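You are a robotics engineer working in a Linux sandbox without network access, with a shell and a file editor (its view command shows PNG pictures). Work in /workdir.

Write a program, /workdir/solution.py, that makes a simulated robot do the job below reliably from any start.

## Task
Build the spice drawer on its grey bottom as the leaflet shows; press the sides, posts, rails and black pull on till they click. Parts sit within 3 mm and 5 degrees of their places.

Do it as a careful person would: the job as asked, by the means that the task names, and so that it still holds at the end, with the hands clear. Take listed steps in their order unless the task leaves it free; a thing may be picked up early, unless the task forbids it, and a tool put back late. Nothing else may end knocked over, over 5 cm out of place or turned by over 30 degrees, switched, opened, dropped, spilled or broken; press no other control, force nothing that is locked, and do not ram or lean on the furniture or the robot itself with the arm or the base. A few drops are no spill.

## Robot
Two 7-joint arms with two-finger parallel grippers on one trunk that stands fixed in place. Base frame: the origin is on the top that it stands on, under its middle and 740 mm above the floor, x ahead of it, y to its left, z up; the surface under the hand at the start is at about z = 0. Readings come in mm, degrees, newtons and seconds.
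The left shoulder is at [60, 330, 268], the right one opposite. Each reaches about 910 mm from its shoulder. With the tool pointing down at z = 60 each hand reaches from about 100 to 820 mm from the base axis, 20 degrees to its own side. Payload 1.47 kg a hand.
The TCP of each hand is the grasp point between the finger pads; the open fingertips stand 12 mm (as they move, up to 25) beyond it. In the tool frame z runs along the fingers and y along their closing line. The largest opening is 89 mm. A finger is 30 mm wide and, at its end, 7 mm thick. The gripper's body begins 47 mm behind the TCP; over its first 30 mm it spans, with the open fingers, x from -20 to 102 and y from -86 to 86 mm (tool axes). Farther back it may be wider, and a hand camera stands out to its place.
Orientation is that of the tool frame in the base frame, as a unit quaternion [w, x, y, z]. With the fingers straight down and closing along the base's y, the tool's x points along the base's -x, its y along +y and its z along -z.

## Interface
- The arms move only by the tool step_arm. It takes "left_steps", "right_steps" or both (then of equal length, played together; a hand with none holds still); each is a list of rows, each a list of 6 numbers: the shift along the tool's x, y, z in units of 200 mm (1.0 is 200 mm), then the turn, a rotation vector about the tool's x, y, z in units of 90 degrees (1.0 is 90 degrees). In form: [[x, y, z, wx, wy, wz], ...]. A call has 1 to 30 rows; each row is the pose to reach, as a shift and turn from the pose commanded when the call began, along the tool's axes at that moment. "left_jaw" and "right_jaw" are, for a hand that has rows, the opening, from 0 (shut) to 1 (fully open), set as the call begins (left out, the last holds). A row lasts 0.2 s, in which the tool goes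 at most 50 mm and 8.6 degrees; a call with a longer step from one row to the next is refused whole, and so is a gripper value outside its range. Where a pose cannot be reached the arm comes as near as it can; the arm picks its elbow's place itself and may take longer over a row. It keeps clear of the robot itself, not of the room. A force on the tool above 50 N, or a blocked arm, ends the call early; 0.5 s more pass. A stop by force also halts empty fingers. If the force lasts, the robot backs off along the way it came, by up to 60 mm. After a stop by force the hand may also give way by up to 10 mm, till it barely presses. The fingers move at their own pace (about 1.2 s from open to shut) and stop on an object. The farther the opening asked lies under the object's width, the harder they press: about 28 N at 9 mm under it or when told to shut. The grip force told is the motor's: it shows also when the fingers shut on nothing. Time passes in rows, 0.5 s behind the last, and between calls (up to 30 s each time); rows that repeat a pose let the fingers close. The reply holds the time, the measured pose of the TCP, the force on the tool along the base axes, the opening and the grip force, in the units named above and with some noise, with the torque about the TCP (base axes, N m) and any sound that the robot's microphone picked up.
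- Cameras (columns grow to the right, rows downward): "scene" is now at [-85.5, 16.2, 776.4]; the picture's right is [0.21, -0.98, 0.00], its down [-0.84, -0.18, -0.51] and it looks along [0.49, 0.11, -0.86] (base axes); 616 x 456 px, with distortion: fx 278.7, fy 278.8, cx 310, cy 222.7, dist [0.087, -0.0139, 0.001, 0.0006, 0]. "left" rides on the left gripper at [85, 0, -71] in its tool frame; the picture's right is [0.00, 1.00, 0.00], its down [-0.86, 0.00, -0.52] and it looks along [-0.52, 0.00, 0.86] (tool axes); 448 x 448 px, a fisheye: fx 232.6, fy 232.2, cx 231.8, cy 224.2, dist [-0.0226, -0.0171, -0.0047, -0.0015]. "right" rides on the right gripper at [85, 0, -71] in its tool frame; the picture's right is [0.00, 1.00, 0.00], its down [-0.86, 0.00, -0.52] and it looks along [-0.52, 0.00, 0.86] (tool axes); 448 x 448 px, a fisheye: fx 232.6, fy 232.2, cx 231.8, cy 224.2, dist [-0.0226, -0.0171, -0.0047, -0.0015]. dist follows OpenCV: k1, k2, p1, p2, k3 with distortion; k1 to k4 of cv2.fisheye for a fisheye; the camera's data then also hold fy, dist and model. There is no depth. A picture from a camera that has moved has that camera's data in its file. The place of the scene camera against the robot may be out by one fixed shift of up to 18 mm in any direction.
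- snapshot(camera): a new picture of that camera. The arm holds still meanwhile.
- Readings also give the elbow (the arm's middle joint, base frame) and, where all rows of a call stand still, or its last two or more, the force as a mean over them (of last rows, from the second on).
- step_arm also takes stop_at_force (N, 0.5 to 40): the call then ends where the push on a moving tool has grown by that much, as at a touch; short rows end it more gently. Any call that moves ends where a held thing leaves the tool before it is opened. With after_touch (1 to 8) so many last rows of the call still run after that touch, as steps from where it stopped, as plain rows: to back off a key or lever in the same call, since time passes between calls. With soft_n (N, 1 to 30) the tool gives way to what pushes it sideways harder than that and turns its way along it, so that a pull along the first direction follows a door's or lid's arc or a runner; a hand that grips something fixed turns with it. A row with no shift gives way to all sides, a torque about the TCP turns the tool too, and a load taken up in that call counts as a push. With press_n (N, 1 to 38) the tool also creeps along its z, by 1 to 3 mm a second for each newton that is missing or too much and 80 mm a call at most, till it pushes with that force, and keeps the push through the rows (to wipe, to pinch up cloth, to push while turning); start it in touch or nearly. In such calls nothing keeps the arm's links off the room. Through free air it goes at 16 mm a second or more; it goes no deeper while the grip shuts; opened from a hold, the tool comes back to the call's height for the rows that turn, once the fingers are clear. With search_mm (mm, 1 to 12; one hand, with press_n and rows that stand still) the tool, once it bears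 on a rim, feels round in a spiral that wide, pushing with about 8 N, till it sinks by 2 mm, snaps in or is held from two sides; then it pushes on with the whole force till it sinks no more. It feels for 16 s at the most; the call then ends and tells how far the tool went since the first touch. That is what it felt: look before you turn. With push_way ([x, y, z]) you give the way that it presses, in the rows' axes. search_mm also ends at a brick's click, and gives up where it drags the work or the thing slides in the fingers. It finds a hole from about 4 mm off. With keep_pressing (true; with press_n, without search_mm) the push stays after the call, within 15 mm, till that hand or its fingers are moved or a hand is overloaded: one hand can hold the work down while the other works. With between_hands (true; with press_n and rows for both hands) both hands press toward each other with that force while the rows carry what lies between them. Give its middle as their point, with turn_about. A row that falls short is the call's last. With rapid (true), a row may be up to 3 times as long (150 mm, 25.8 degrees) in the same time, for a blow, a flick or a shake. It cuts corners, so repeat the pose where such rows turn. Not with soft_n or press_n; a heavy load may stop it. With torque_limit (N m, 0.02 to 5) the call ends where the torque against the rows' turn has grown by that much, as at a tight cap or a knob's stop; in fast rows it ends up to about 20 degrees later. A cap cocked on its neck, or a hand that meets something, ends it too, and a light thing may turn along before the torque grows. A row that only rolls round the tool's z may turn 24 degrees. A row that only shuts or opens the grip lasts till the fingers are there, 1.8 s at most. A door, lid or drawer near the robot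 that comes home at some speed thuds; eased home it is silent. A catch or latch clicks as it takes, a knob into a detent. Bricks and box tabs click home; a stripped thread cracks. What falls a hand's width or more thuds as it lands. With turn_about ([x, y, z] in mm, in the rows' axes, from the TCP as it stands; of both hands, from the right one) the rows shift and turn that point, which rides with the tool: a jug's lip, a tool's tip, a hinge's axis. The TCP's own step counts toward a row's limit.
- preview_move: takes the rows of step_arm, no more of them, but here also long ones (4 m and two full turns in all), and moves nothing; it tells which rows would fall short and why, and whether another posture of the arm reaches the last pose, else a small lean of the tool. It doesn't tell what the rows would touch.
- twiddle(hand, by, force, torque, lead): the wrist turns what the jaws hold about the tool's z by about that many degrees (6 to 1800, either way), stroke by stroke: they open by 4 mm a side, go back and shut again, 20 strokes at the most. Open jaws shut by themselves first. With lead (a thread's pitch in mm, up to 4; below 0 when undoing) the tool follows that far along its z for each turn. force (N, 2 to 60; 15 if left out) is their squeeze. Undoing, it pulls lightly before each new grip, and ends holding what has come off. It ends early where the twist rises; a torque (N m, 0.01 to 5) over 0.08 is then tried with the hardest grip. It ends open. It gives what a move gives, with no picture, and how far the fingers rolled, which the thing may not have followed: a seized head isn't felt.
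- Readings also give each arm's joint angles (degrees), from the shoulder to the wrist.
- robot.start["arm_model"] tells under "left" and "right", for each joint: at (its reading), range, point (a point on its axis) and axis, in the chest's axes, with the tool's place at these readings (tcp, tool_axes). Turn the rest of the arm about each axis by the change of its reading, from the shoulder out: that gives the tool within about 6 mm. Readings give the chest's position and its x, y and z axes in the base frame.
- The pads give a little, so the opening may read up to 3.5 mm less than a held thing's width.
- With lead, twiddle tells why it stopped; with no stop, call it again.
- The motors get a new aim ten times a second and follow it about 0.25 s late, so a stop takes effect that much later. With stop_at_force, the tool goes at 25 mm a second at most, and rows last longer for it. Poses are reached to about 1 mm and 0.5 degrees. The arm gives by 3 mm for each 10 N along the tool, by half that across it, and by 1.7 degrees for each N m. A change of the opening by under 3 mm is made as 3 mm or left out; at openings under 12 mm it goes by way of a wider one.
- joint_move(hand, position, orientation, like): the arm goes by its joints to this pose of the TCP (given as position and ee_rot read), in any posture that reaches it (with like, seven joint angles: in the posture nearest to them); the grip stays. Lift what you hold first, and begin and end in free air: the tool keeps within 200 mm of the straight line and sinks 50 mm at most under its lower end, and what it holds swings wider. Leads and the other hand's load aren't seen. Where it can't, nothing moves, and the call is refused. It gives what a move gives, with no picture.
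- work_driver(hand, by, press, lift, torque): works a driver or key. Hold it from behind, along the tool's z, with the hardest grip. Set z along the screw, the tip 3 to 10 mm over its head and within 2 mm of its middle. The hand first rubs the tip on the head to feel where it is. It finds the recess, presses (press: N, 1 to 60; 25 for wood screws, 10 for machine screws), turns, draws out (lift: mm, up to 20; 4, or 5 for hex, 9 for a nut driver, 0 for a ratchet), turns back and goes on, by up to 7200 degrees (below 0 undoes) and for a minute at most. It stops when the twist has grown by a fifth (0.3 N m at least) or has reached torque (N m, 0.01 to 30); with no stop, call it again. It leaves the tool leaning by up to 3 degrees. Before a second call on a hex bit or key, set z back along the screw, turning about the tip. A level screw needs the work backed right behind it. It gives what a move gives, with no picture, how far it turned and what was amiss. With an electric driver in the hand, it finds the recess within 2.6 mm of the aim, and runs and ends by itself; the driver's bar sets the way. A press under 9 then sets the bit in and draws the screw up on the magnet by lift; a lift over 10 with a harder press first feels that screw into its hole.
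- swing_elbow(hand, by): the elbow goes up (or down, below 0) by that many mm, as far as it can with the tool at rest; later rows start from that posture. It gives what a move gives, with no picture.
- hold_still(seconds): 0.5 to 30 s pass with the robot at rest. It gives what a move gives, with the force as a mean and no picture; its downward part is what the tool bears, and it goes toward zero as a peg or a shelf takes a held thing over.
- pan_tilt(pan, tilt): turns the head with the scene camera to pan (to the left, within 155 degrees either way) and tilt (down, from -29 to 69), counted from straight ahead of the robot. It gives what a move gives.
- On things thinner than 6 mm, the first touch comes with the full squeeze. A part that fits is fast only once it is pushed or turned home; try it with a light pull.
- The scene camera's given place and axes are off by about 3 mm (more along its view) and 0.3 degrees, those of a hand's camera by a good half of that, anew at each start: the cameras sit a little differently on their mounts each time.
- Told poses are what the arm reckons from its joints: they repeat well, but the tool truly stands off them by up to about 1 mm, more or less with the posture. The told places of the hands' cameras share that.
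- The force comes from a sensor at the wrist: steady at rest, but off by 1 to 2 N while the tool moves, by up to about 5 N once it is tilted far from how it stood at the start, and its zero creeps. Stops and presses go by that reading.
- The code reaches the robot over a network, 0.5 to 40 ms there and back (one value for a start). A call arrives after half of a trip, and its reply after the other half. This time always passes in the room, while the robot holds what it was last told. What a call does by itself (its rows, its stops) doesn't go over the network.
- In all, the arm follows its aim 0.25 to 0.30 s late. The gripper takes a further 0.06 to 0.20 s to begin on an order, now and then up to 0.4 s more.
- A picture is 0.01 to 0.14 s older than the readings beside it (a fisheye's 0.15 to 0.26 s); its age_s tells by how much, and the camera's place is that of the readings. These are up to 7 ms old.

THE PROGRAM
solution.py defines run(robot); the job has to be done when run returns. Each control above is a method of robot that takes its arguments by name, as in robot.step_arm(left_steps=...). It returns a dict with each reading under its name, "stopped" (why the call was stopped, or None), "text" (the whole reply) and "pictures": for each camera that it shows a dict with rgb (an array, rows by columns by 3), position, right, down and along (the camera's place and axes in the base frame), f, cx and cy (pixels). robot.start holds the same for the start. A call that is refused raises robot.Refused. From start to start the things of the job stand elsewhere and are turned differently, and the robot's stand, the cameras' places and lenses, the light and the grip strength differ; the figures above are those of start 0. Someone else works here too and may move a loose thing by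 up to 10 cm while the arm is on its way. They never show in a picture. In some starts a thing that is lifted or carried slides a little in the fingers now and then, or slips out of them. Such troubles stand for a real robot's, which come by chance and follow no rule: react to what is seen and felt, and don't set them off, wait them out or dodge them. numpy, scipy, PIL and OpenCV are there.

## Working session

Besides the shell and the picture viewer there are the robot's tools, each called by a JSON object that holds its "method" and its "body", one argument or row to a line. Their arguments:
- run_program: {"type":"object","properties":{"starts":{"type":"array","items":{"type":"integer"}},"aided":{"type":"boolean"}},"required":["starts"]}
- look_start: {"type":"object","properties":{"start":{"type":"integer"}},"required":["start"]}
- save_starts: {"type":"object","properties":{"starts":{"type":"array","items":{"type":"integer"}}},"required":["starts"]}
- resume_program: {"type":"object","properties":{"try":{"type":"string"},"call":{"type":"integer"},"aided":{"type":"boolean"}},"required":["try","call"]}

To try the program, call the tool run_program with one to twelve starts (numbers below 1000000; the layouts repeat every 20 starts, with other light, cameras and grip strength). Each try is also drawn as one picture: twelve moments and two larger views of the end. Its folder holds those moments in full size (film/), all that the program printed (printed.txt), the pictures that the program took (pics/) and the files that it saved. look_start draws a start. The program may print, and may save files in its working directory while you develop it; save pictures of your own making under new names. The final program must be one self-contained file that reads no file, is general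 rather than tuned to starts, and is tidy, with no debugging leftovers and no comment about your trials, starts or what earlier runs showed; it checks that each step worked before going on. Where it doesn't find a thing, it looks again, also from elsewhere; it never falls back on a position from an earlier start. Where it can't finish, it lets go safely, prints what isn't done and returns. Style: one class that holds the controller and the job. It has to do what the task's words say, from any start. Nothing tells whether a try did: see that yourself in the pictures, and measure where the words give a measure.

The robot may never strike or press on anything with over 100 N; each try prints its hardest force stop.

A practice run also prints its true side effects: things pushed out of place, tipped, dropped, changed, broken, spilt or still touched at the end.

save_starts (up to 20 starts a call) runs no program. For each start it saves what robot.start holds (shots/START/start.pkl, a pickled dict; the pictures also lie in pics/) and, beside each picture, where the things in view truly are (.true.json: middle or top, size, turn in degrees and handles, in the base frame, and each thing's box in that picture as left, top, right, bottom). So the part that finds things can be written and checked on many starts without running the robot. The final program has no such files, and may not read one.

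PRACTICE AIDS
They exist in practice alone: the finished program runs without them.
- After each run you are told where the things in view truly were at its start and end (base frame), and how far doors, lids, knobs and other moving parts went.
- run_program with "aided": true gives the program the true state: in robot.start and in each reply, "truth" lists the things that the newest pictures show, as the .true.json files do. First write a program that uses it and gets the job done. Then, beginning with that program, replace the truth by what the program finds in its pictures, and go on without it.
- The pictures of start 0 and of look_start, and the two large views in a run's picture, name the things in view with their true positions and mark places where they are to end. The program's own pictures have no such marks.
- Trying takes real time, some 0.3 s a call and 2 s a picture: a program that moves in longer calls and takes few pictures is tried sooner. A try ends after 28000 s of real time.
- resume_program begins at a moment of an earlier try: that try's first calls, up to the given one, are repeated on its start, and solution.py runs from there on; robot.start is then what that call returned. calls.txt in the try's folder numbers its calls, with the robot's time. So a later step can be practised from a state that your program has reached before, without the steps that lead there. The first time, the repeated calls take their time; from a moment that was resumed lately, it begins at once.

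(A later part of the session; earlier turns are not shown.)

View /workdir/v/all0.png

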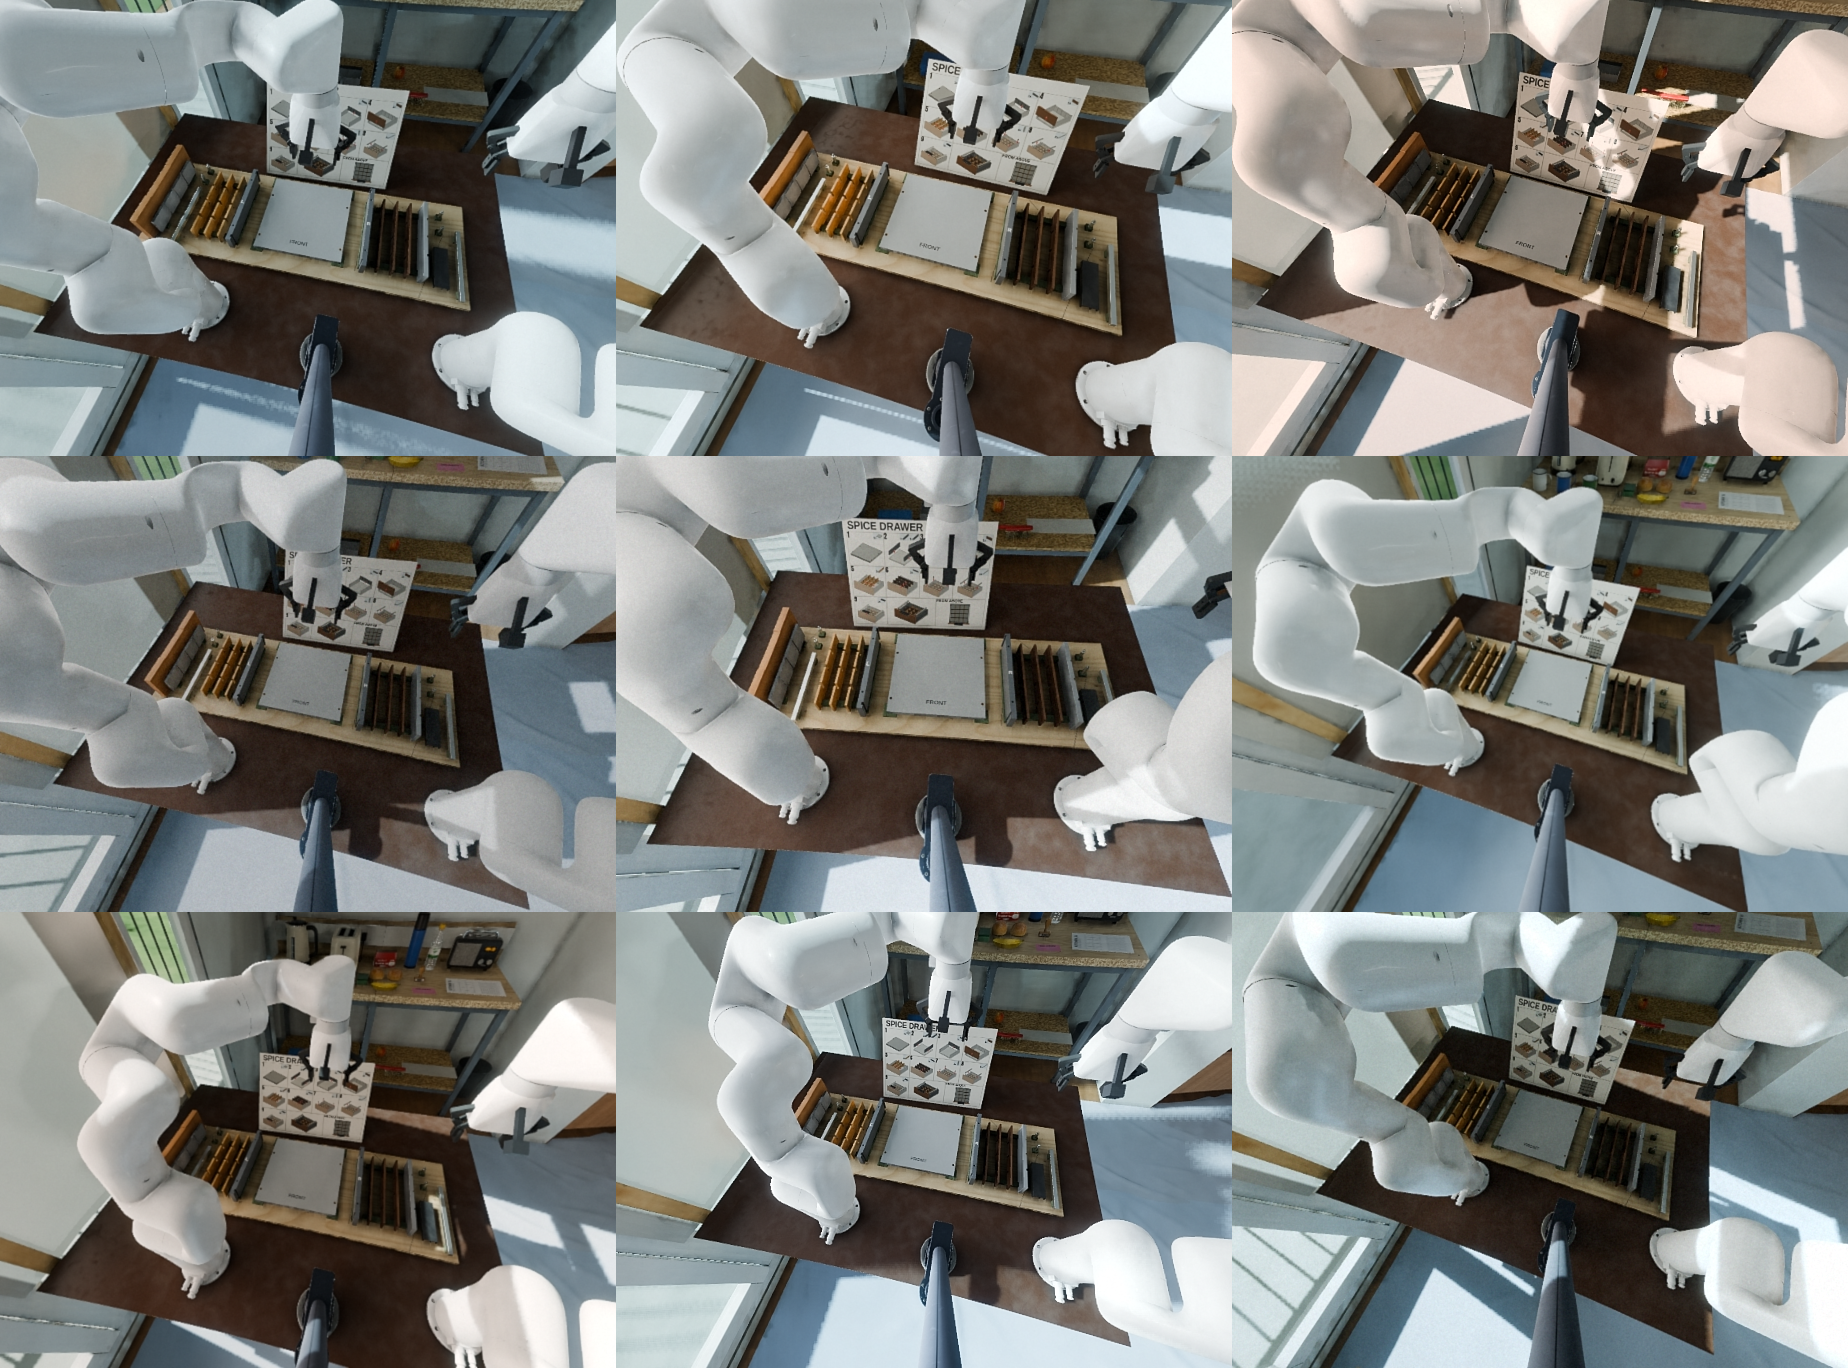

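```bash
cd /workdir; python3 -c "
import cv2,numpy as np
a=cv2.imread('shots/4/pics/000_scene.png')[40:320,100:520]
cv2.imwrite('v/a.png',cv2.resize(a,None,fx=4,fy=4,interpolation=cv2.INTER_CUBIC))
a=cv2.imread('shots/0/pics/000_left.png');b=cv2.imread('shots/0/pics/000_right.png')
cv2.imwrite('v/b.png',cv2.resize(np.hstack([a,b])[::-1,::-1],None,fx=2.2,fy=2.2,interpolation=cv2.INTER_CUBIC))
"; cat shots/0/pics/000_left.true.json | head -c 3000; echo; cat shots/0/pics/000_right.true.json | head -c 3000
```

```text
{"time_s": 0.0, "things": [{"name": "drawer back", "centre": [355.0, -232.0, 43.0], "size": [241.0, 12.0, 56.0], "yaw": 0.0, "tilt": 0, "foot_top_z": [15.0, 71.0], "box": [15, 75, 98, 223]}, {"name": "oak drawer front", "centre": [355.0, 549.0, 71.0], "size": [290.0, 36.0, 103.0], "yaw": 180.0, "tilt": 0, "foot_top_z": [19.0, 122.0], "box": [392, 72, 476, 250]}, {"name": "oak divider", "centre": [355.0, 352.0, 38.0], "size": [230.0, 6.0, 45.0], "yaw": 0.0, "tilt": 0, "foot_top_z": [15.0, 60.0], "box": [348, 76, 419, 219]}, {"name": "oak divider", "centre": [355.0, 392.0, 38.0], "size": [230.0, 6.0, 45.0], "yaw": 0.0, "tilt": 0, "foot_top_z": [15.0, 60.0], "box": [358, 79, 433, 219]}, {"name": "oak divider", "centre": [355.0, 432.0, 38.0], "size": [230.0, 6.0, 45.0], "yaw": 0.0, "tilt": 0, "foot_top_z": [15.0, 60.0], "box": [372, 83, 446, 220]}, {"name": "walnut divider", "centre": [355.0, -112.0, 38.0], "size": [233.0, 6.0, 45.0], "yaw": 0.0, "tilt": 0, "foot_top_z": [15.0, 60.0], "box": [67, 69, 138, 219]}, {"name": "walnut divider", "centre": [355.0, -152.0, 38.0], "size": [233.0, 6.0, 45.0], "yaw": 0.0, "tilt": 0, "foot_top_z": [15.0, 60.0], "box": [49, 71, 125, 219]}, {"name": "walnut divider", "centre": [355.0, -192.0, 38.0], "size": [233.0, 6.0, 45.0], "yaw":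 0.0, "tilt": 0, "foot_top_z": [15.0, 60.0], "box": [34, 75, 110, 219]}, {"name": "left drawer side", "centre": [355.0, 310.0, 50.0], "size": [14.0, 260.0, 66.0], "yaw": -90.0, "tilt": 0, "foot_top_z": [18.0, 83.0], "box": [322, 57, 416, 233]}, {"name": "right drawer side", "centre": [355.0, -70.0, 50.0], "size": [14.0, 260.0, 66.0], "yaw": -90.0, "tilt": 0, "foot_top_z": [18.0, 83.0], "box": [76, 52, 162, 232]}, {"name": "rail post", "centre": [445.0, 485.0, 39.0], "size": [10.0, 10.0, 40.0], "yaw": -90.0, "tilt": 0, "foot_top_z": [19.0, 59.0], "box": [413, 199, 423, 209]}, {"name": "rail post", "centre": [490.0, 485.0, 39.0], "size": [10.0, 10.0, 40.0], "yaw": -90.0, "tilt": 0, "foot_top_z": [19.0, 59.0], "box": [407, 218, 417, 228]}, {"name": "rail post", "centre": [405.0, -285.0, 39.0], "size": [10.0, 10.0, 40.0], "yaw": -90.0, "tilt": 0, "foot_top_z": [19.0, 59.0], "box": [38, 181, 48, 190]}, {"name": "rail post", "centre": [460.0, -285.0, 39.0], "size": [10.0, 10.0, 40.0], "yaw": -90.0, "tilt": 0, "foot_top_z": [19.0, 59.0], "box": [45, 204, 54, 214]}, {"name": "gallery rail", "centre": [305.0, 483.0, 34.0], "size": [12.0, 210.0, 13.0], "yaw": -90.0, "tilt": 0, "foot_top_z": [27.0, 40.0], "box": [388, 70, 458, 196]}, {"name": "gallery rail", "centre": [305.0, -332.0, 34.0], "size": [12.0, 210.0, 13.0], "yaw": -90.0, "tilt": 0, "foot_top_z": [27.0, 40.0], "box": [-2, 74, 65, 196]}]}
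{"time_s": 0.0, "things": [{"name": "drawer back", "centre": [355.0, -232.0, 43.0], "size": [241.0, 12.0, 56.0], "yaw": 0.0, "tilt": 0, "foot_top_z": [15.0, 71.0], "box": [255, 75, 286, 216]}, {"name": "oak drawer front", "centre": [355.0, 549.0, 71.0], "size": [290.0, 36.0, 103.0], "yaw": 180.0, "tilt": 0, "foot_top_z": [19.0, 122.0], "box": [462, 177, 477, 231]}, {"name": "oak divider", "centre": [355.0, 352.0, 38.0], "size": [230.0, 6.0, 45.0], "yaw": 0.0, "tilt": 0, "foot_top_z": [15.0, 60.0]}, {"name": "oak divider", "centre": [355.0, 392.0, 38.0], "size": [230.0, 6.0, 45.0], "yaw": 0.0, "tilt": 0, "foot_top_z": [15.0, 60.0], "box": [442, 130, 477, 217]}, {"name": "oak divider", "centre": [355.0, 432.0, 38.0], "size": [230.0, 6.0, 45.0], "yaw": 0.0, "tilt": 0, "foot_top_z": [15.0, 60.0], "box": [451, 148, 477, 217]}, {"name": "walnut divider", "centre": [355.0, -112.0, 38.0], "size": [233.0, 6.0, 45.0], "yaw": 0.0, "tilt": 0, "foot_top_z": [15.0, 60.0], "box": [306, 83, 358, 213]}, {"name": "walnut divider", "centre": [355.0, -152.0, 38.0], "size": [233.0, 6.0, 45.0], "yaw": 0.0, "tilt": 0, "foot_top_z": [15.0, 60.0], "box": [290, 81, 336, 213]}, {"name": "walnut divider", "centre": [355.0, -192.0, 38.0], "size": [233.0, 6.0, 45.0], "yaw": 0.0, "tilt": 0, "foot_top_z": [15.0, 60.0], "box": [273, 79, 309, 211]}, {"name": "left drawer side", "centre": [355.0, 310.0, 50.0], "size": [14.0, 260.0, 66.0], "yaw": -90.0, "tilt": 0, "foot_top_z": [18.0, 83.0], "box": [420, 108, 477, 224]}, {"name": "right drawer side", "centre": [355.0, -70.0, 50.0], "size": [14.0, 260.0, 66.0], "yaw": -90.0, "tilt": 0, "foot_top_z": [18.0, 83.0], "box": [319, 76, 392, 224]}, {"name": "rail post", "centre": [445.0, 485.0, 39.0], "size": [10.0, 10.0, 40.0], "yaw": -90.0, "tilt": 0, "foot_top_z":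 [19.0, 59.0], "box": [465, 205, 469, 211]}, {"name": "rail post", "centre": [490.0, 485.0, 39.0], "size": [10.0, 10.0, 40.0], "yaw": -90.0, "tilt": 0, "foot_top_z": [19.0, 59.0], "box": [460, 216, 466, 223]}, {"name": "rail post", "centre": [405.0, -285.0, 39.0], "size": [10.0, 10.0, 40.0], "yaw": -90.0, "tilt": 0, "foot_top_z": [19.0, 59.0]}, {"name": "rail post", "centre": [460.0, -285.0, 39.0], "size": [10.0, 10.0, 40.0], "yaw": -90.0, "tilt": 0, "foot_top_z": [19.0, 59.0]}, {"name": "gallery rail", "centre": [305.0, 483.0, 34.0], "size": [12.0, 210.0, 13.0], "yaw": -90.0, "tilt": 0, "foot_top_z": [27.0, 40.0], "box": [463, 161, 476, 200]}, {"name": "gallery rail", "centre": [305.0, -332.0, 34.0], "size": [12.0, 210.0, 13.0], "yaw": -90.0, "tilt": 0, "foot_top_z": [27.0, 40.0], "box": [197, 57, 216, 176]}]}
```

View /workdir/v/a.png

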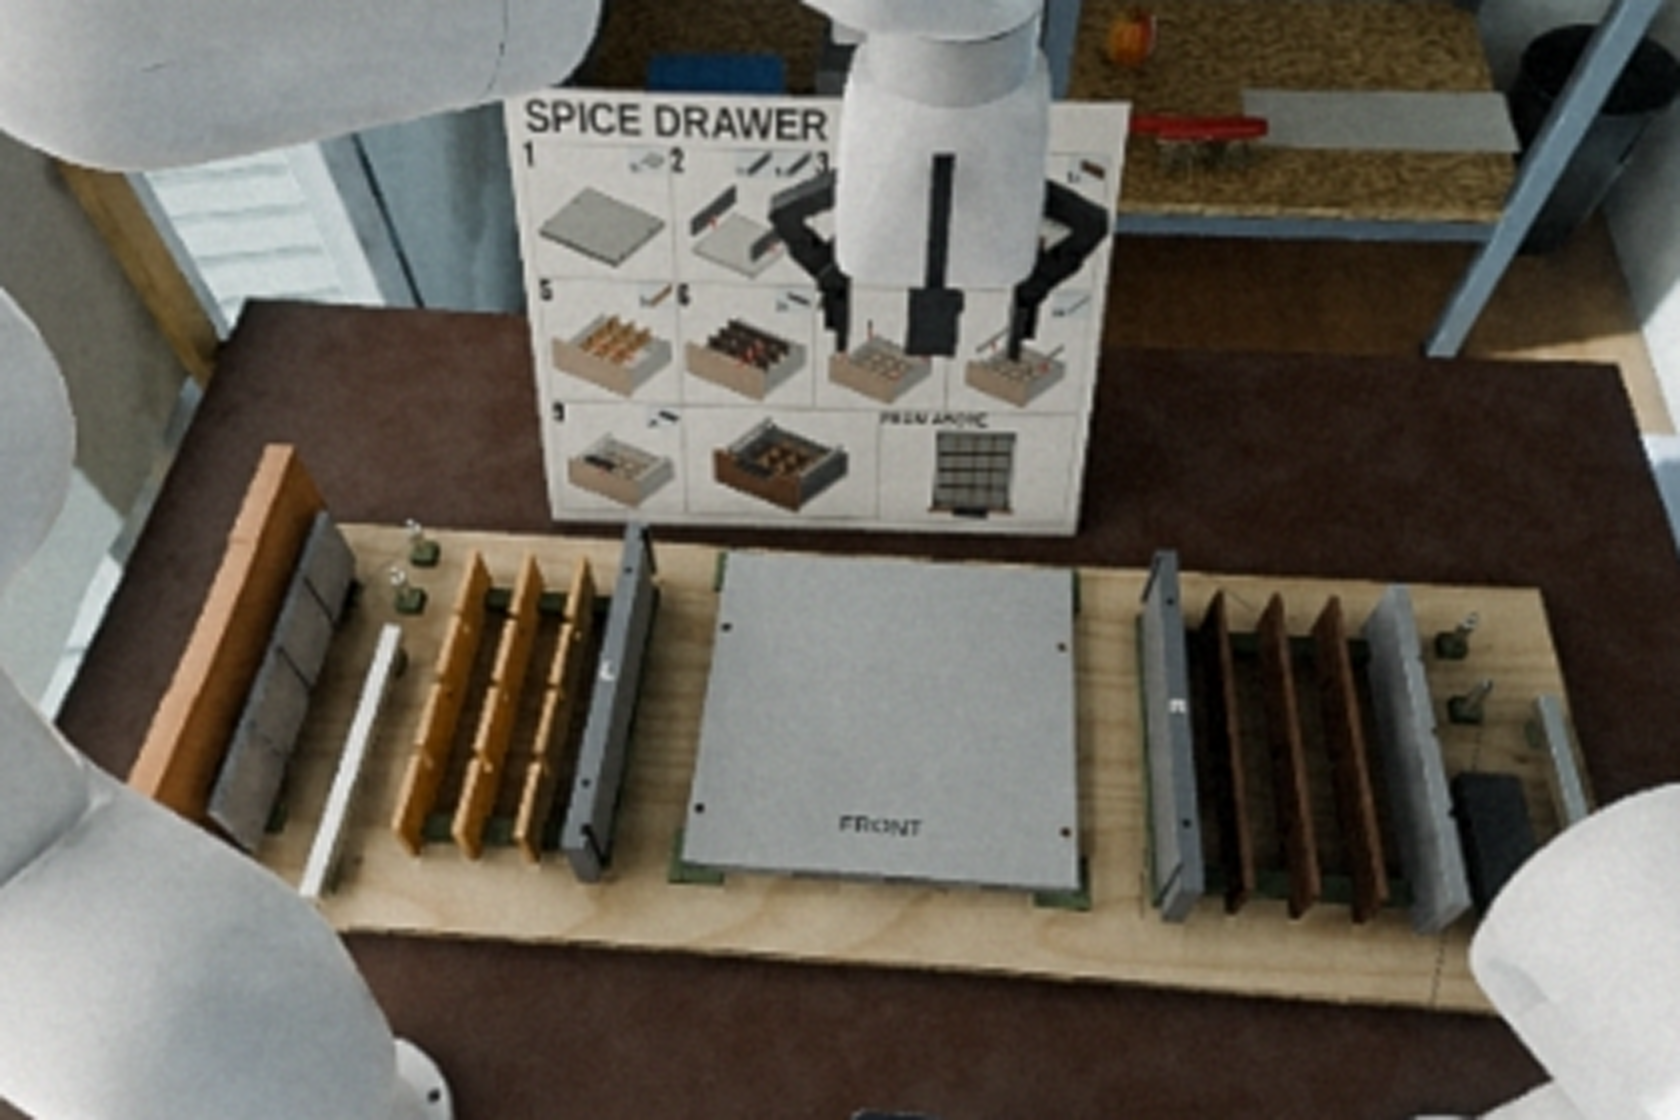

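View /workdir/v/b.png

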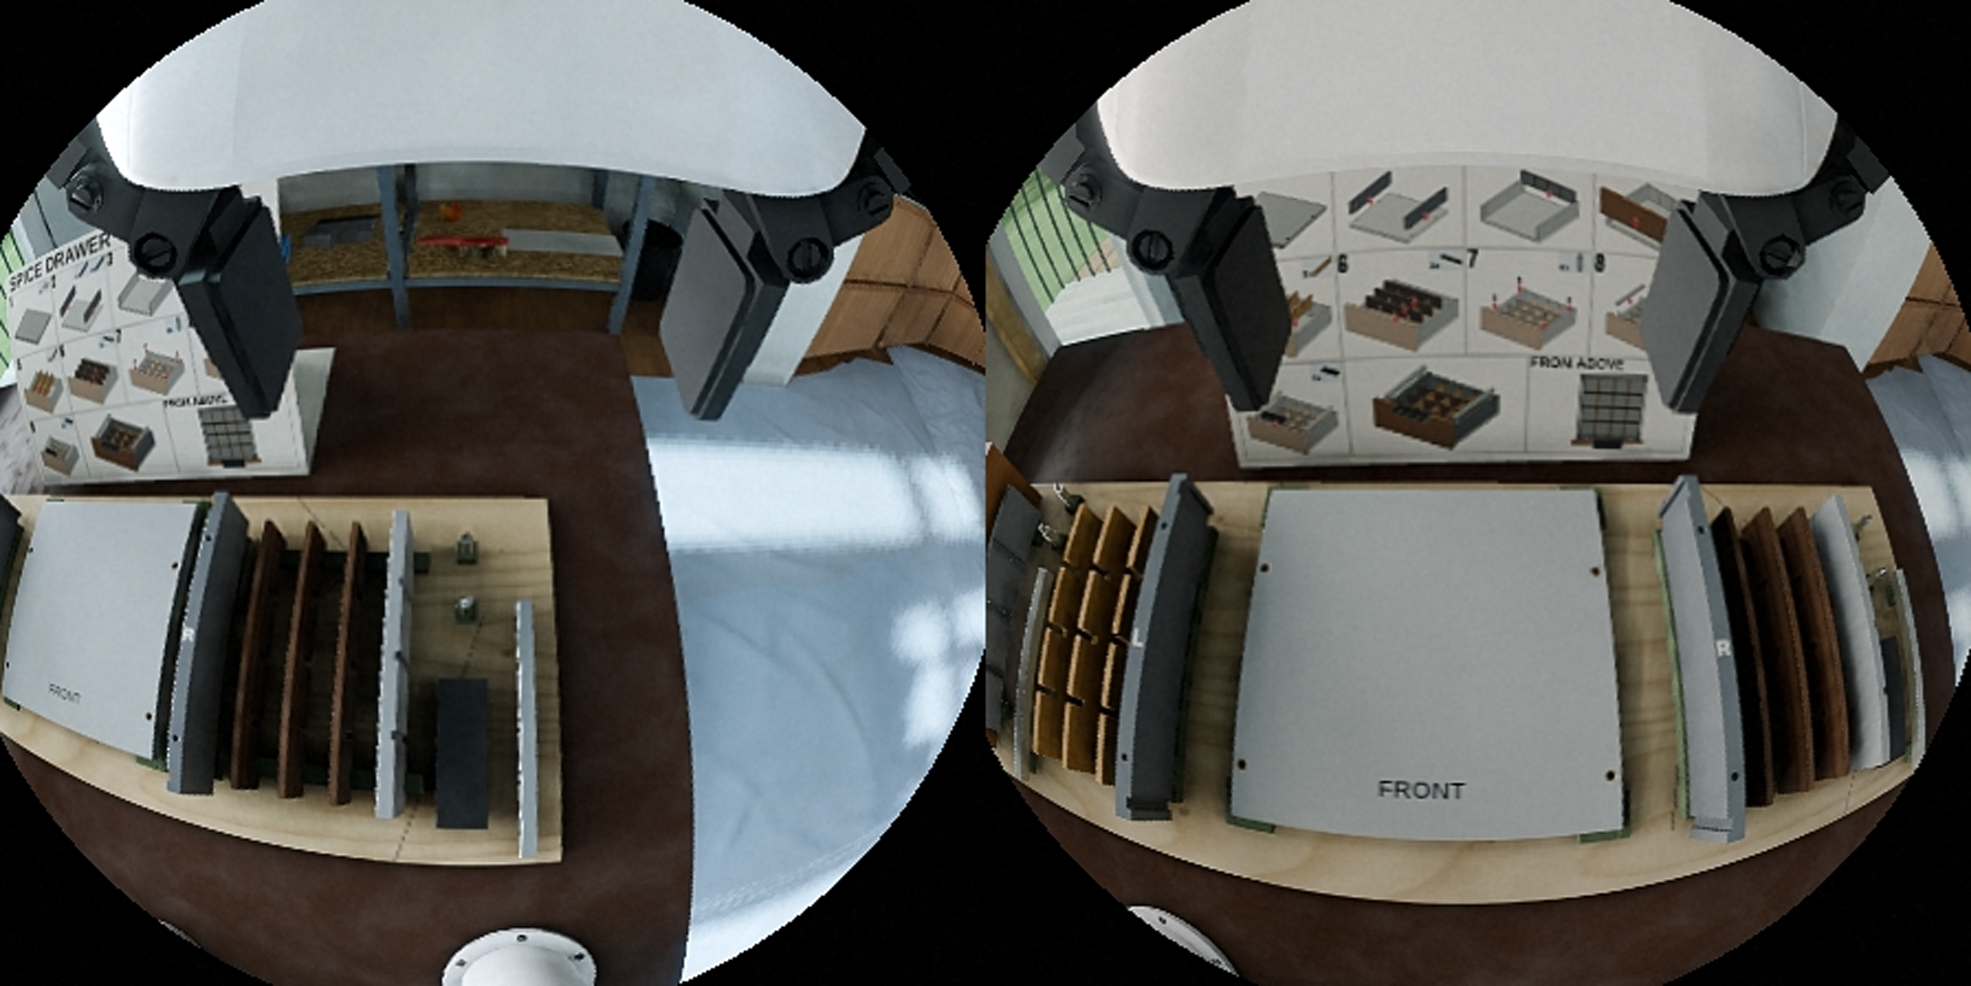

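```bash
mkdir -p /workdir/dev; cd /workdir; cat > dev/cam.py <<'EOF'
import json, cv2, numpy as np
class Cam:
    def __init__(s,p):
        s.pos=np.array(p['position'],float)
        R=np.array([p['right'],p['down'],p['along']],float)
        u,_,vt=np.linalg.svd(R); s.R=u@vt
        s.fx=p['f']; s.fy=p.get('fy',p['f']); s.cx=p['cx']; s.cy=p['cy']
        s.d=np.array(p['dist'],float); s.fish=p['model']=='fisheye'
        s.rgb=p.get('rgb')
    def proj(s,P):
        P=np.asarray(P,float); q=(P-s.pos)@s.R.T
        if s.fish:
            r=np.hypot(q[...,0],q[...,1])+1e-9; t=np.arctan2(r,q[...,2]); t2=t*t
            k=s.d; td=t*(1+t2*(k[0]+t2*(k[1]+t2*(k[2]+t2*k[3]))))
            x=q[...,0]/r*td; y=q[...,1]/r*td
        else:
            a=q[...,0]/q[...,2]; b=q[...,1]/q[...,2]; r2=a*a+b*b; k=s.d
            g=1+r2*(k[0]+r2*(k[1]+r2*k[4]))
            x=a*g+2*k[2]*a*b+k[3]*(r2+2*a*a); y=b*g+k[2]*(r2+2*b*b)+2*k[3]*a*b
        return np.stack([x*s.fx+s.cx,y*s.fy+s.cy],-1)
    def ray(s,uv):
        uv=np.asarray(uv,float).reshape(-1,1,2)
        K=np.array([[s.fx,0,s.cx],[0,s.fy,s.cy],[0,0,1]])
        n=cv2.fisheye.undistortPoints(uv,K,s.d) if s.fish else cv2.undistortPoints(uv,K,s.d)
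        v=np.c_[n.reshape(-1,2),np.ones(len(n))]@s.R
        return v/np.linalg.norm(v,axis=1,keepdims=True)
    def onz(s,uv,z):
        v=s.ray(uv); return s.pos+v*((z-s.pos[2])/v[:,2])[:,None]
    def plane(s,o,ex,ey,w,h,res):
        """picture of plane: origin o top-left, ex to right, ey down (unit), w,h mm, res px/mm"""
        X,Y=np.meshgrid((np.arange(int(w*res))+.5)/res,(np.arange(int(h*res))+.5)/res)
        P=np.asarray(o,float)+X[...,None]*np.asarray(ex,float)+Y[...,None]*np.asarray(ey,float)
        uv=s.proj(P).astype(np.float32)
        return cv2.remap(s.rgb,uv[...,0],uv[...,1],cv2.INTER_CUBIC)
def load(path):
    p=json.load(open(path+'.json')); p['rgb']=cv2.imread(path+'.png'); return Cam(p)
def tri(cams,uvs):
    A=np.zeros((3,3));b=np.zeros(3)
    for c,uv in zip(cams,uvs):
        v=c.ray(uv)[0]; M=np.eye(3)-np.outer(v,v); A+=M; b+=M@c.pos
    return np.linalg.solve(A,b)
EOF
cd dev; python3 -c "
from cam import *
c=load('../shots/4/pics/000_scene')
f=lambda x,y:(100+x/4-.375,40+y/4-.375)
print(c.onz([f(553,520),f(1078,533)],0))
print('bottom',c.onz([f(725,552),f(1073,570),f(1080,888),f(683,862)],25))
print('board',c.onz([f(1540,590),f(340,525)],12))
for uv in [f(505,88),f(1131,103)]:
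    v=c.ray(uv)[0]; 
    for x in [560,600,640,680]:
        print(c.pos+v*(x-c.pos[0])/v[0])
"
```

```text
[[ 5.44619071e+02  2.94689928e+02 -1.13686838e-13]
 [ 5.67362365e+02 -1.29484761e+02  0.00000000e+00]]
bottom [[ 504.95122436  147.21238653   25.        ]
 [ 509.84591982 -121.0175356    25.        ]
 [ 246.7018467  -122.94659737   25.        ]
 [ 242.78179662  140.5154881    25.        ]]
board [[ 527.46126341 -469.64352652   12.        ]
 [ 514.15258046  454.34438869   12.        ]]
[560.         249.62939618 352.07261951]
[600.         264.72122711 325.73944878]
[640.         279.81305803 299.40627805]
[680.         294.90488895 273.07310731]
[560.         -95.34979775 362.80568352]
[ 600.         -101.67194535  337.13874892]
[ 640.         -107.99409294  311.47181432]
[ 680.         -114.31624054  285.80487971]
```

```bash
cd /workdir; cat > dev/base.py <<'EOF'
import numpy as np, cv2, math
from scipy.spatial.transform import Rotation as Rot

DOWN = np.diag([-1.0, 1.0, -1.0])
CAM_AT = np.array([85.0, 0, -71.0])

def rot(axis, deg):
    return Rot.from_euler(axis, deg, degrees=True).as_matrix()

def tool(yaw=0, pitch=0, roll=0):
    """pitch>0: fingers lean forward (away from camera side)"""
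    return rot('z', yaw) @ rot('y', -pitch) @ rot('x', roll) @ DOWN

class Base:
    def __init__(s, robot):
        s.r = robot
        s.last = robot.start
    def pose(s, h):
        q = s.last[h + '_ee_rot']
        return np.array(s.last[h + '_position'], float), Rot.from_quat([q[1], q[2], q[3], q[0]]).as_matrix()
    def rows(s, h, ways, speed=40.0, turn=7.0, hold=0):
        p0, R0 = s.pose(h)
        p, R = p0, R0
        out = []
        for q, Q in ways:
            q = np.array(q, float)
            rv = Rot.from_matrix(R.T @ Q).as_rotvec()
            n = max(1, int(math.ceil(max(np.linalg.norm(q - p) / speed, np.degrees(np.linalg.norm(rv)) / turn))))
            for i in range(1, n + 1):
                out.append((p + (q - p) * i / n, R @ Rot.from_rotvec(rv * i / n).as_matrix()))
            p, R = q, Q
        out += [out[-1]] * hold
        return out
    def play(s, h, poses, jaw=None, **kw):
        p0, R0 = s.pose(h)
        rows = [[float(v) for v in np.r_[R0.T @ (p - p0) / 200, Rot.from_matrix(R0.T @ R).as_rotvec() / (np.pi / 2)]] for p, R in poses]
        a = {h + '_steps': rows}
        if jaw is not None: a[h + '_jaw'] = jaw
        s.last = s.r.step_arm(**a, **kw)
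        return s.last
    def go(s, h, p, R, jaw=None, **kw):
        poses = s.rows(h, [(p, R)], **kw)
        while poses:
            s.play(h, poses[:30], jaw); poses = poses[30:]
            if s.last['stopped']:
                print('STOP', h, s.last['stopped']); break
        e = np.linalg.norm(s.pose(h)[0] - p)
        if e > 3: print('short', h, np.round(p), s.pose(h)[0], s.last['text'][-300:])
    def snap(s, cam):
        r = s.r.snapshot(camera=cam)
        return r['pictures'][cam]
    def view(s, h, campos, R):
        s.go(h, np.array(campos) - R @ CAM_AT, R)
        return s.snap(h)
EOF
cat > dev/e1.py <<'EOF'
def run(robot):
    b = Base(robot)
    b.go('right', [330, -380, 330], tool())
    print(b.last['text'])
    print({k: type(v) for k, v in b.last.items()}, list(b.last['pictures']))
    b.go('left', [350, 120, 250], tool())
    r = robot.snapshot(camera='scene')
    print(r['text'])
    R = tool(0, 45)
    for z, x in [(290, 470), (215, 440), (140, 410)]:
        ys = [340, 235, 130, 25]
        if z == 215: ys = ys[::-1]
        for y in ys:
            b.view('left', [x, y, z], R)
    b.go('left', [400, 200, 250], tool())
    b.go('left', [330, 500, 300], tool())
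    b.snap('scene')
EOF
cat dev/base.py dev/e1.py > solution.py
cd dev; python3 -c "
from cam import *
for s in range(20):
  c=load(f'../shots/{s}/pics/000_scene')
  if s==0: print(c.onz([(268,170),(388,188)],0))
"
```

```text
[[ 5.43100675e+02  3.07895250e+02  1.13686838e-13]
 [ 5.52443555e+02 -1.21084196e+02  0.00000000e+00]]
```

```bash
cd /workdir; sed -i 's/ys = \[340, 235, 130, 25\]/ys = [245, 145, 45, -55]/' dev/e1.py; cat dev/base.py dev/e1.py > solution.py
```

```text
(no output)
```

{"method": "run_program", "body": {
  "starts": [0],
  "aided": true
}}

```text
start 0: the program ran to its end; ended at 24 s after 30 calls; force stops 0; side effects: none; picture: runs/003_start0/film.png
truly, at the start (base frame, mm): drawer back middle [355.0, -232.0, 43.0], turned 0.0 degrees; oak drawer front middle [355.0, 549.0, 71.0], turned 180.0 degrees; oak divider middle [355.0, 352.0, 38.0], turned 0.0 degrees; oak divider middle [355.0, 392.0, 38.0], turned 0.0 degrees; oak divider middle [355.0, 432.0, 38.0], turned 0.0 degrees; walnut divider middle [355.0, -112.0, 38.0], turned 0.0 degrees; walnut divider middle [355.0, -152.0, 38.0], turned 0.0 degrees; walnut divider middle [355.0, -192.0, 38.0], turned 0.0 degrees; left drawer side middle [355.0, 310.0, 50.0], turned -90.0 degrees; right drawer side middle [355.0, -70.0, 50.0], turned -90.0 degrees; rail post middle [445.0, 485.0, 39.0], turned -90.0 degrees; rail post middle [490.0, 485.0, 39.0], turned -90.0 degrees; rail post middle [405.0, -285.0, 39.0], turned -90.0 degrees; rail post middle [460.0, -285.0, 39.0], turned -90.0 degrees; gallery rail middle [305.0, 483.0, 34.0], turned -90.0 degrees; gallery rail middle [305.0, -332.0, 34.0], turned -90.0 degrees
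truly, at the end (base frame, mm): drawer back middle [355.0, -232.0, 43.0], turned 0.0 degrees; oak drawer front middle [355.0, 549.0, 71.0], turned 180.0 degrees; oak divider middle [355.0, 352.0, 38.0], turned 0.0 degrees; oak divider middle [355.0, 392.0, 38.0], turned 0.0 degrees; oak divider middle [355.0, 432.0, 38.0], turned 0.0 degrees; walnut divider middle [355.0, -112.0, 38.0], turned 0.0 degrees; walnut divider middle [355.0, -152.0, 38.0], turned 0.0 degrees; walnut divider middle [355.0, -192.0, 38.0], turned 0.0 degrees; left drawer side middle [355.0, 310.0, 50.0], turned -90.0 degrees; right drawer side middle [355.0, -70.0, 50.0], turned -90.0 degrees; rail post middle [445.0, 485.0, 39.0], turned -90.0 degrees; rail post middle [490.0, 485.0, 39.0], turned -90.0 degrees; rail post middle [405.0, -285.0, 39.0], turned -90.0 degrees; rail post middle [460.0, -285.0, 39.0], turned -90.0 degrees; gallery rail middle [305.0, 483.0, 34.0], turned -90.0 degrees; gallery rail middle [305.0, -332.0, 34.0], turned -90.0 degrees
time_s: 1.2
left_position: [380.1, 94.4, 301.4]
left_ee_rot: [0.0, 0.001, 1.0, 0.0]
left_force: [0.1, 0.1, -0.1]
left_torque: [-0.02, 0.02, 0.0]
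left_width: 88.8
left_finger_force: 0.0
left_joint angles: [48.8, -16.2, -10.9, 121.2, -3.1, 74.7, -140.9]
left_elbow: [46.1, 361.2, 564.1]
right_position: [330.0, -380.3, 329.7]
right_ee_rot: [0.001, 0.0, 1.0, 0.001]
right_force: [0.0, -0.1, 0.1]
right_torque: [0.0, 0.01, -0.01]
right_width: 88.8
right_finger_force: 0.1
right_joint angles: [64.4, -64.8, -39.0, 131.0, -36.0, 104.4, -145.1]
right_elbow: [-17.1, -567.9, 429.9]
right joints allow a turn about the tool's z of: [360.0, -80.0]
chest position: [0.0, -0.0, 267.9]
chest axes: [[1.0, 0.0, 0.0], [0.0, 1.0, 0.0], [0.0, 0.0, 1.0]]
head pan, tilt: [12.3, 59.6]
{'stopped': <class 'NoneType'>, 'text': <class 'str'>, 'time_s': <class 'float'>, 'left_position': <class 'list'>, 'left_ee_rot': <class 'list'>, 'left_force': <class 'list'>, 'left_torque': <class 'list'>, 'left_width': <class 'float'>, 'left_finger_force': <class 'float'>, 'left_joint angles': <class 'list'>, 'left_elbow': <class 'list'>, 'right_position': <class 'list'>, 'right_ee_rot': <class 'list'>, 'right_force': <class 'list'>, 'right_torque': <class 'list'>, 'right_width': <class 'float'>, 'right_finger_force': <class 'float'>, 'right_joint angles': <class 'list'>, 'right_elbow': <class 'list'>, "right joints allow a turn about the tool's z of": <class 'list'>, 'chest position': <class 'list'>, 'chest axes': <class 'list'>, 'head pan, tilt': <class 'list'>, 'truth': <class 'list'>, 'pictures': <class 'dict'>} []
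taken
```

```bash
cd /workdir; ls runs/003_start0 runs/003_start0/pics runs/003_start0/film; cat runs/003_start0/calls.txt | head; cd dev; python3 -c "
from cam import *
import glob
fs=sorted(glob.glob('../runs/003_start0/pics/*left.png'))
print(fs)
ims=[cv2.imread(f)[::-1,::-1] for f in fs][-12:]
cv2.imwrite('../v/a.png',np.vstack([np.hstack(ims[0:4]),np.hstack(ims[4:8][::-1]),np.hstack(ims[8:12])]))
"
```

```text
runs/003_start0:
calls.txt
film
film.png
pics
printed.txt
solution.py

runs/003_start0/film:
00_0s.png
01_2s.png
02_2s.png
03_8s.png
04_8s.png
05_14s.png
06_14s.png
07_22s.png
08_22s.png
09_24s.png
10_24s.png
11_24s.png

runs/003_start0/pics:
000_left.json
000_left.png
000_right.json
000_right.png
000_scene.json
000_scene.png
003_scene.json
003_scene.png
005_left.json
005_left.png
007_left.json
007_left.png
009_left.json
009_left.png
012_left.json
012_left.png
014_left.json
014_left.png
016_left.json
016_left.png
018_left.json
018_left.png
020_left.json
020_left.png
023_left.json
023_left.png
025_left.json
025_left.png
027_left.json
027_left.png
029_left.json
029_left.png
033_scene.json
033_scene.png
1 1.2 s step_arm
2 2.2 s step_arm
3 2.2 s snapshot
4 4.2 s step_arm
5 4.2 s snapshot
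6 5.6 s step_arm
7 5.7 s snapshot
8 6.8 s step_arm
9 6.9 s snapshot
10 8.1 s step_arm
['../runs/003_start0/pics/000_left.png', '../runs/003_start0/pics/005_left.png', '../runs/003_start0/pics/007_left.png', '../runs/003_start0/pics/009_left.png', '../runs/003_start0/pics/012_left.png', '../runs/003_start0/pics/014_left.png', '../runs/003_start0/pics/016_left.png', '../runs/003_start0/pics/018_left.png', '../runs/003_start0/pics/020_left.png', '../runs/003_start0/pics/023_left.png', '../runs/003_start0/pics/025_left.png', '../runs/003_start0/pics/027_left.png', '../runs/003_start0/pics/029_left.png']
```

View /workdir/v/a.png

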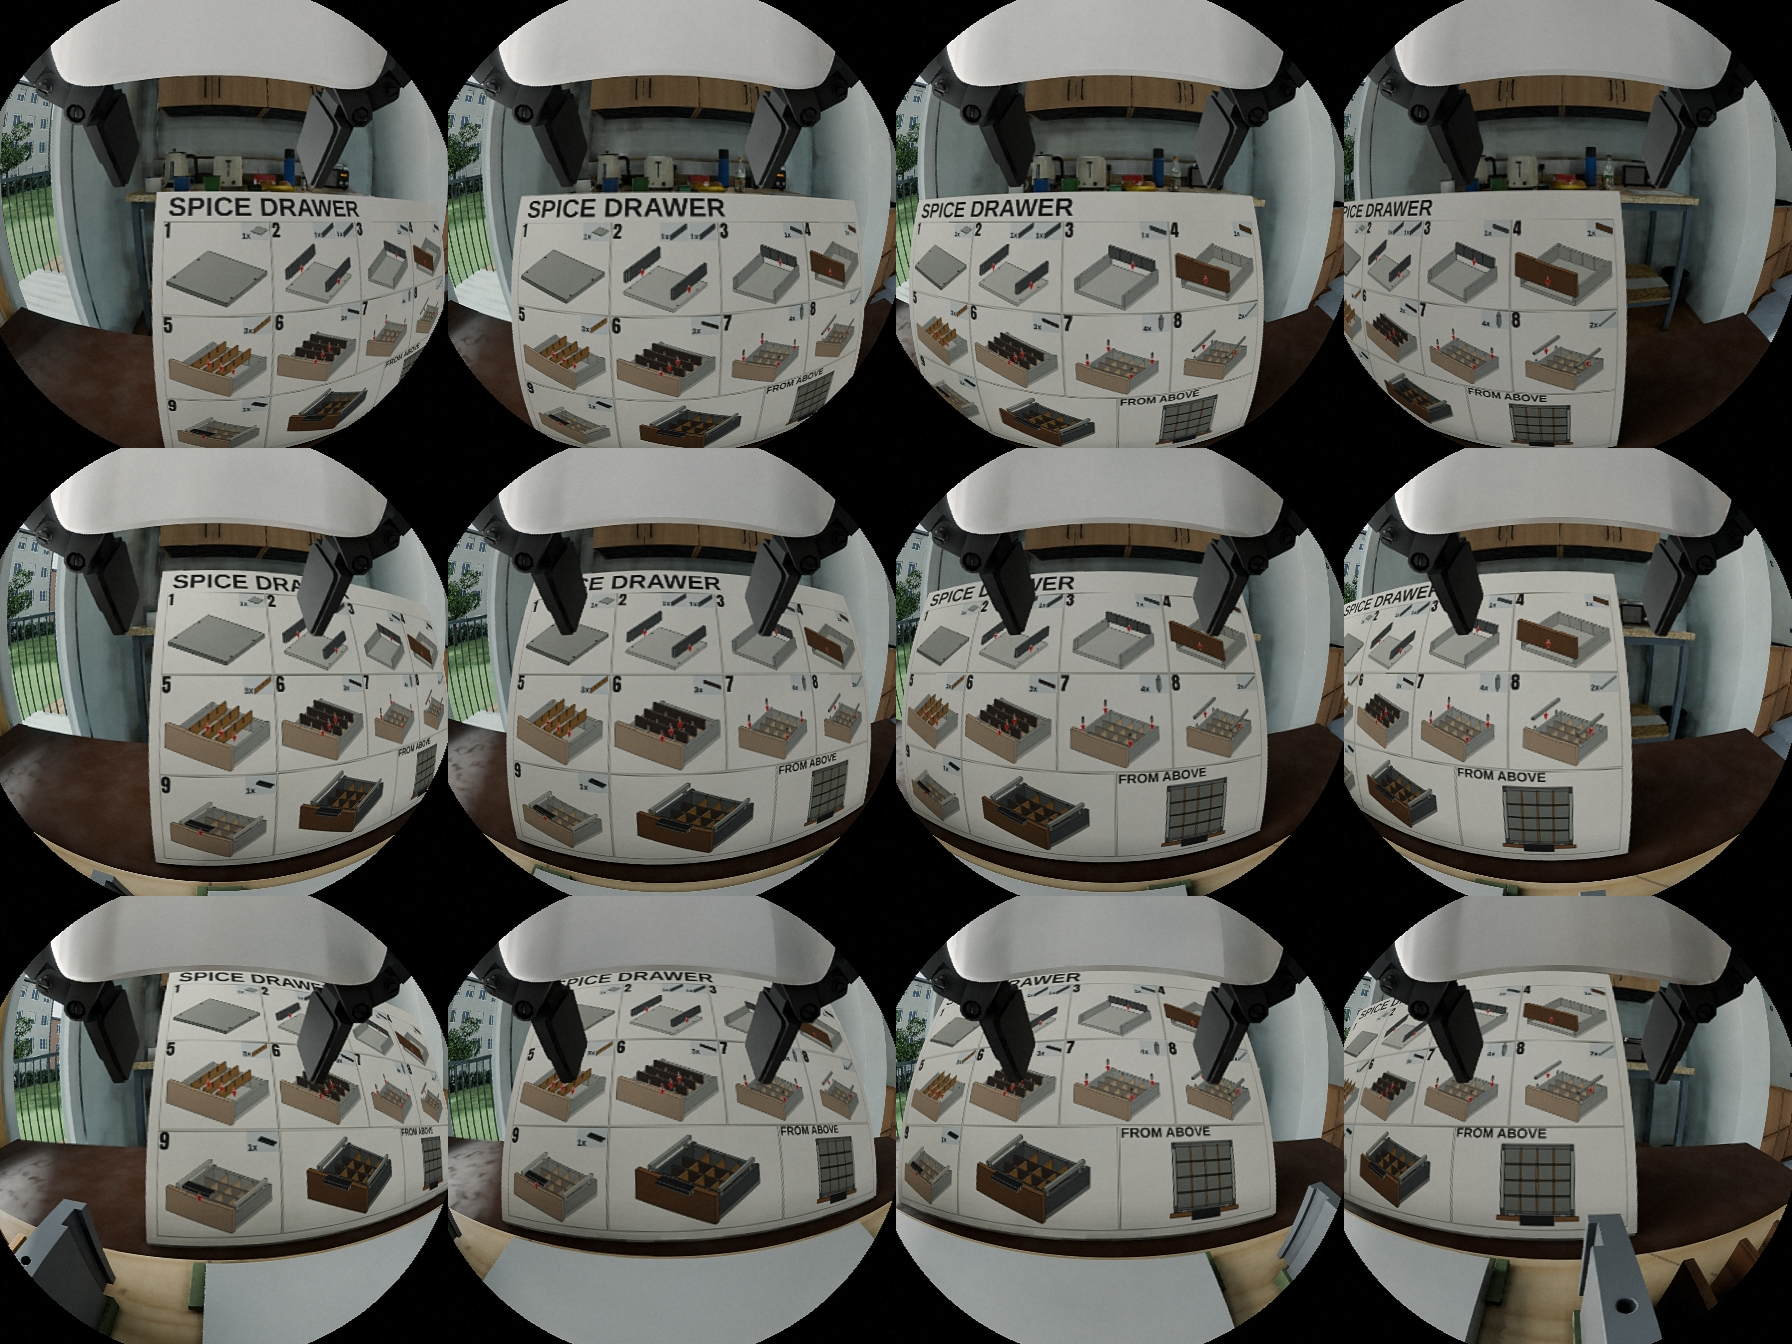

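```bash
cd /workdir/dev; python3 -c "
from cam import *
L=lambda n:load(f'../runs/003_start0/pics/{n:03d}_left')
def f(x,y): return (447-x%448,447-y%448)
print(tri([L(5),L(7),L(20)],[f(156,192),f(521,196),f(162,571)]))
print(tri([L(23),L(25)],[f(146,1242),f(503,1222)]))
print(tri([L(12),L(9)],[f(1620,193),f(1252,197)]))
print(tri([L(29),L(14)],[f(1637,1232),f(1630,853)]))
"
```

```text
[692.10360183 302.87536609 266.00710974]
[545.460394   301.05457631   2.49795937]
[ 702.25809383 -118.14576125  264.09072489]
[ 550.96860734 -120.67152684   10.17953686]
```

```bash
cd /workdir; cat > dev/e2.py <<'EOF'
def run(robot):
    b = Base(robot)
    b.go('right', [330, -400, 330], tool())
    b.go('left', [350, 120, 250], tool())
    R = tool(0, 58)
    n = np.array([-.87, 0, .49]); up = np.array([.49, 0, .87]); o = np.array([548., 0, 3])
    for s, ys in [(228, [245, 145, 42, -62]), (140, [-62, 42, 145, 245]), (68, [245, 125, -20])]:
        for y in ys:
            c = o + up * s + n * 112; c[1] = y
            b.view('left', c, R)
    b.go('left', [400, 120, 250], tool())
    # top views
    for y in [120, 230, 330, 420, 490]:
        for x in [200, 290, 380]:
            b.view('left', [x, y, 190 if y < 400 else 235], tool())
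    b.go('left', [350, 500, 300], tool())
    b.go('right', [350, -300, 250], tool())
    for y in [-310, -230, -150, -70, 10]:
        for x in [200, 290, 380]:
            b.view('right', [x, y, 190], tool())
    b.go('right', [330, -400, 330], tool())
    b.snap('scene')
EOF
cat dev/base.py dev/e2.py > solution.py
```

```text
(no output)
```

{"method": "run_program", "body": {
  "starts": [0]
}}

```text
start 0: the program ran to its end; ended at 83 s after 89 calls; force stops 0; side effects: none; picture: runs/004_start0/film.png
truly, at the start (base frame, mm): drawer back middle [355.0, -232.0, 43.0], turned 0.0 degrees; oak drawer front middle [355.0, 549.0, 71.0], turned 180.0 degrees; oak divider middle [355.0, 352.0, 38.0], turned 0.0 degrees; oak divider middle [355.0, 392.0, 38.0], turned 0.0 degrees; oak divider middle [355.0, 432.0, 38.0], turned 0.0 degrees; walnut divider middle [355.0, -112.0, 38.0], turned 0.0 degrees; walnut divider middle [355.0, -152.0, 38.0], turned 0.0 degrees; walnut divider middle [355.0, -192.0, 38.0], turned 0.0 degrees; left drawer side middle [355.0, 310.0, 50.0], turned -90.0 degrees; right drawer side middle [355.0, -70.0, 50.0], turned -90.0 degrees; rail post middle [445.0, 485.0, 39.0], turned -90.0 degrees; rail post middle [490.0, 485.0, 39.0], turned -90.0 degrees; rail post middle [405.0, -285.0, 39.0], turned -90.0 degrees; rail post middle [460.0, -285.0, 39.0], turned -90.0 degrees; gallery rail middle [305.0, 483.0, 34.0], turned -90.0 degrees; gallery rail middle [305.0, -332.0, 34.0], turned -90.0 degrees
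truly, at the end (base frame, mm): drawer back middle [355.0, -232.0, 43.0], turned 0.0 degrees; oak drawer front middle [355.0, 549.0, 71.0], turned 180.0 degrees; oak divider middle [355.0, 352.0, 38.0], turned 0.0 degrees; oak divider middle [355.0, 392.0, 38.0], turned 0.0 degrees; oak divider middle [355.0, 432.0, 38.0], turned 0.0 degrees; walnut divider middle [355.0, -112.0, 38.0], turned 0.0 degrees; walnut divider middle [355.0, -152.0, 38.0], turned 0.0 degrees; walnut divider middle [355.0, -192.0, 38.0], turned 0.0 degrees; left drawer side middle [355.0, 310.0, 50.0], turned -90.0 degrees; right drawer side middle [355.0, -70.0, 50.0], turned -90.0 degrees; rail post middle [445.0, 485.0, 39.0], turned -90.0 degrees; rail post middle [490.0, 485.0, 39.0], turned -90.0 degrees; rail post middle [405.0, -285.0, 39.0], turned -90.0 degrees; rail post middle [460.0, -285.0, 39.0], turned -90.0 degrees; gallery rail middle [305.0, 483.0, 34.0], turned -90.0 degrees; gallery rail middle [305.0, -332.0, 34.0], turned -90.0 degrees
```

```bash
cd /workdir/dev; python3 -c "
from cam import *
import glob
fs=sorted(glob.glob('../runs/004_start0/pics/*left.png'))[1:12]
n = np.array([-.87, 0, .49]); up = np.array([.49, 0, .87]); o = np.array([548., 0, 3])
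cells=[(228,y) for y in [245, 145, 42, -62]]+[(140,y) for y in [-62, 42, 145, 245]]+[(55,y) for y in [245, 125, -30]]
ims=[]
for f,(s,y) in zip(fs,cells):
    c=load(f[:-4]); 
    ims.append(c.plane(o+up*(s+45)+[0,y+56,0],[0,-1,0],-up,112,90,4.2))
ims.append(ims[-1]*0)
cv2.imwrite('../v/a.png',np.vstack([np.hstack(ims[0:4]),np.hstack(ims[4:8][::-1]),np.hstack(ims[8:12])]))
"
```

```text
(no output)
```

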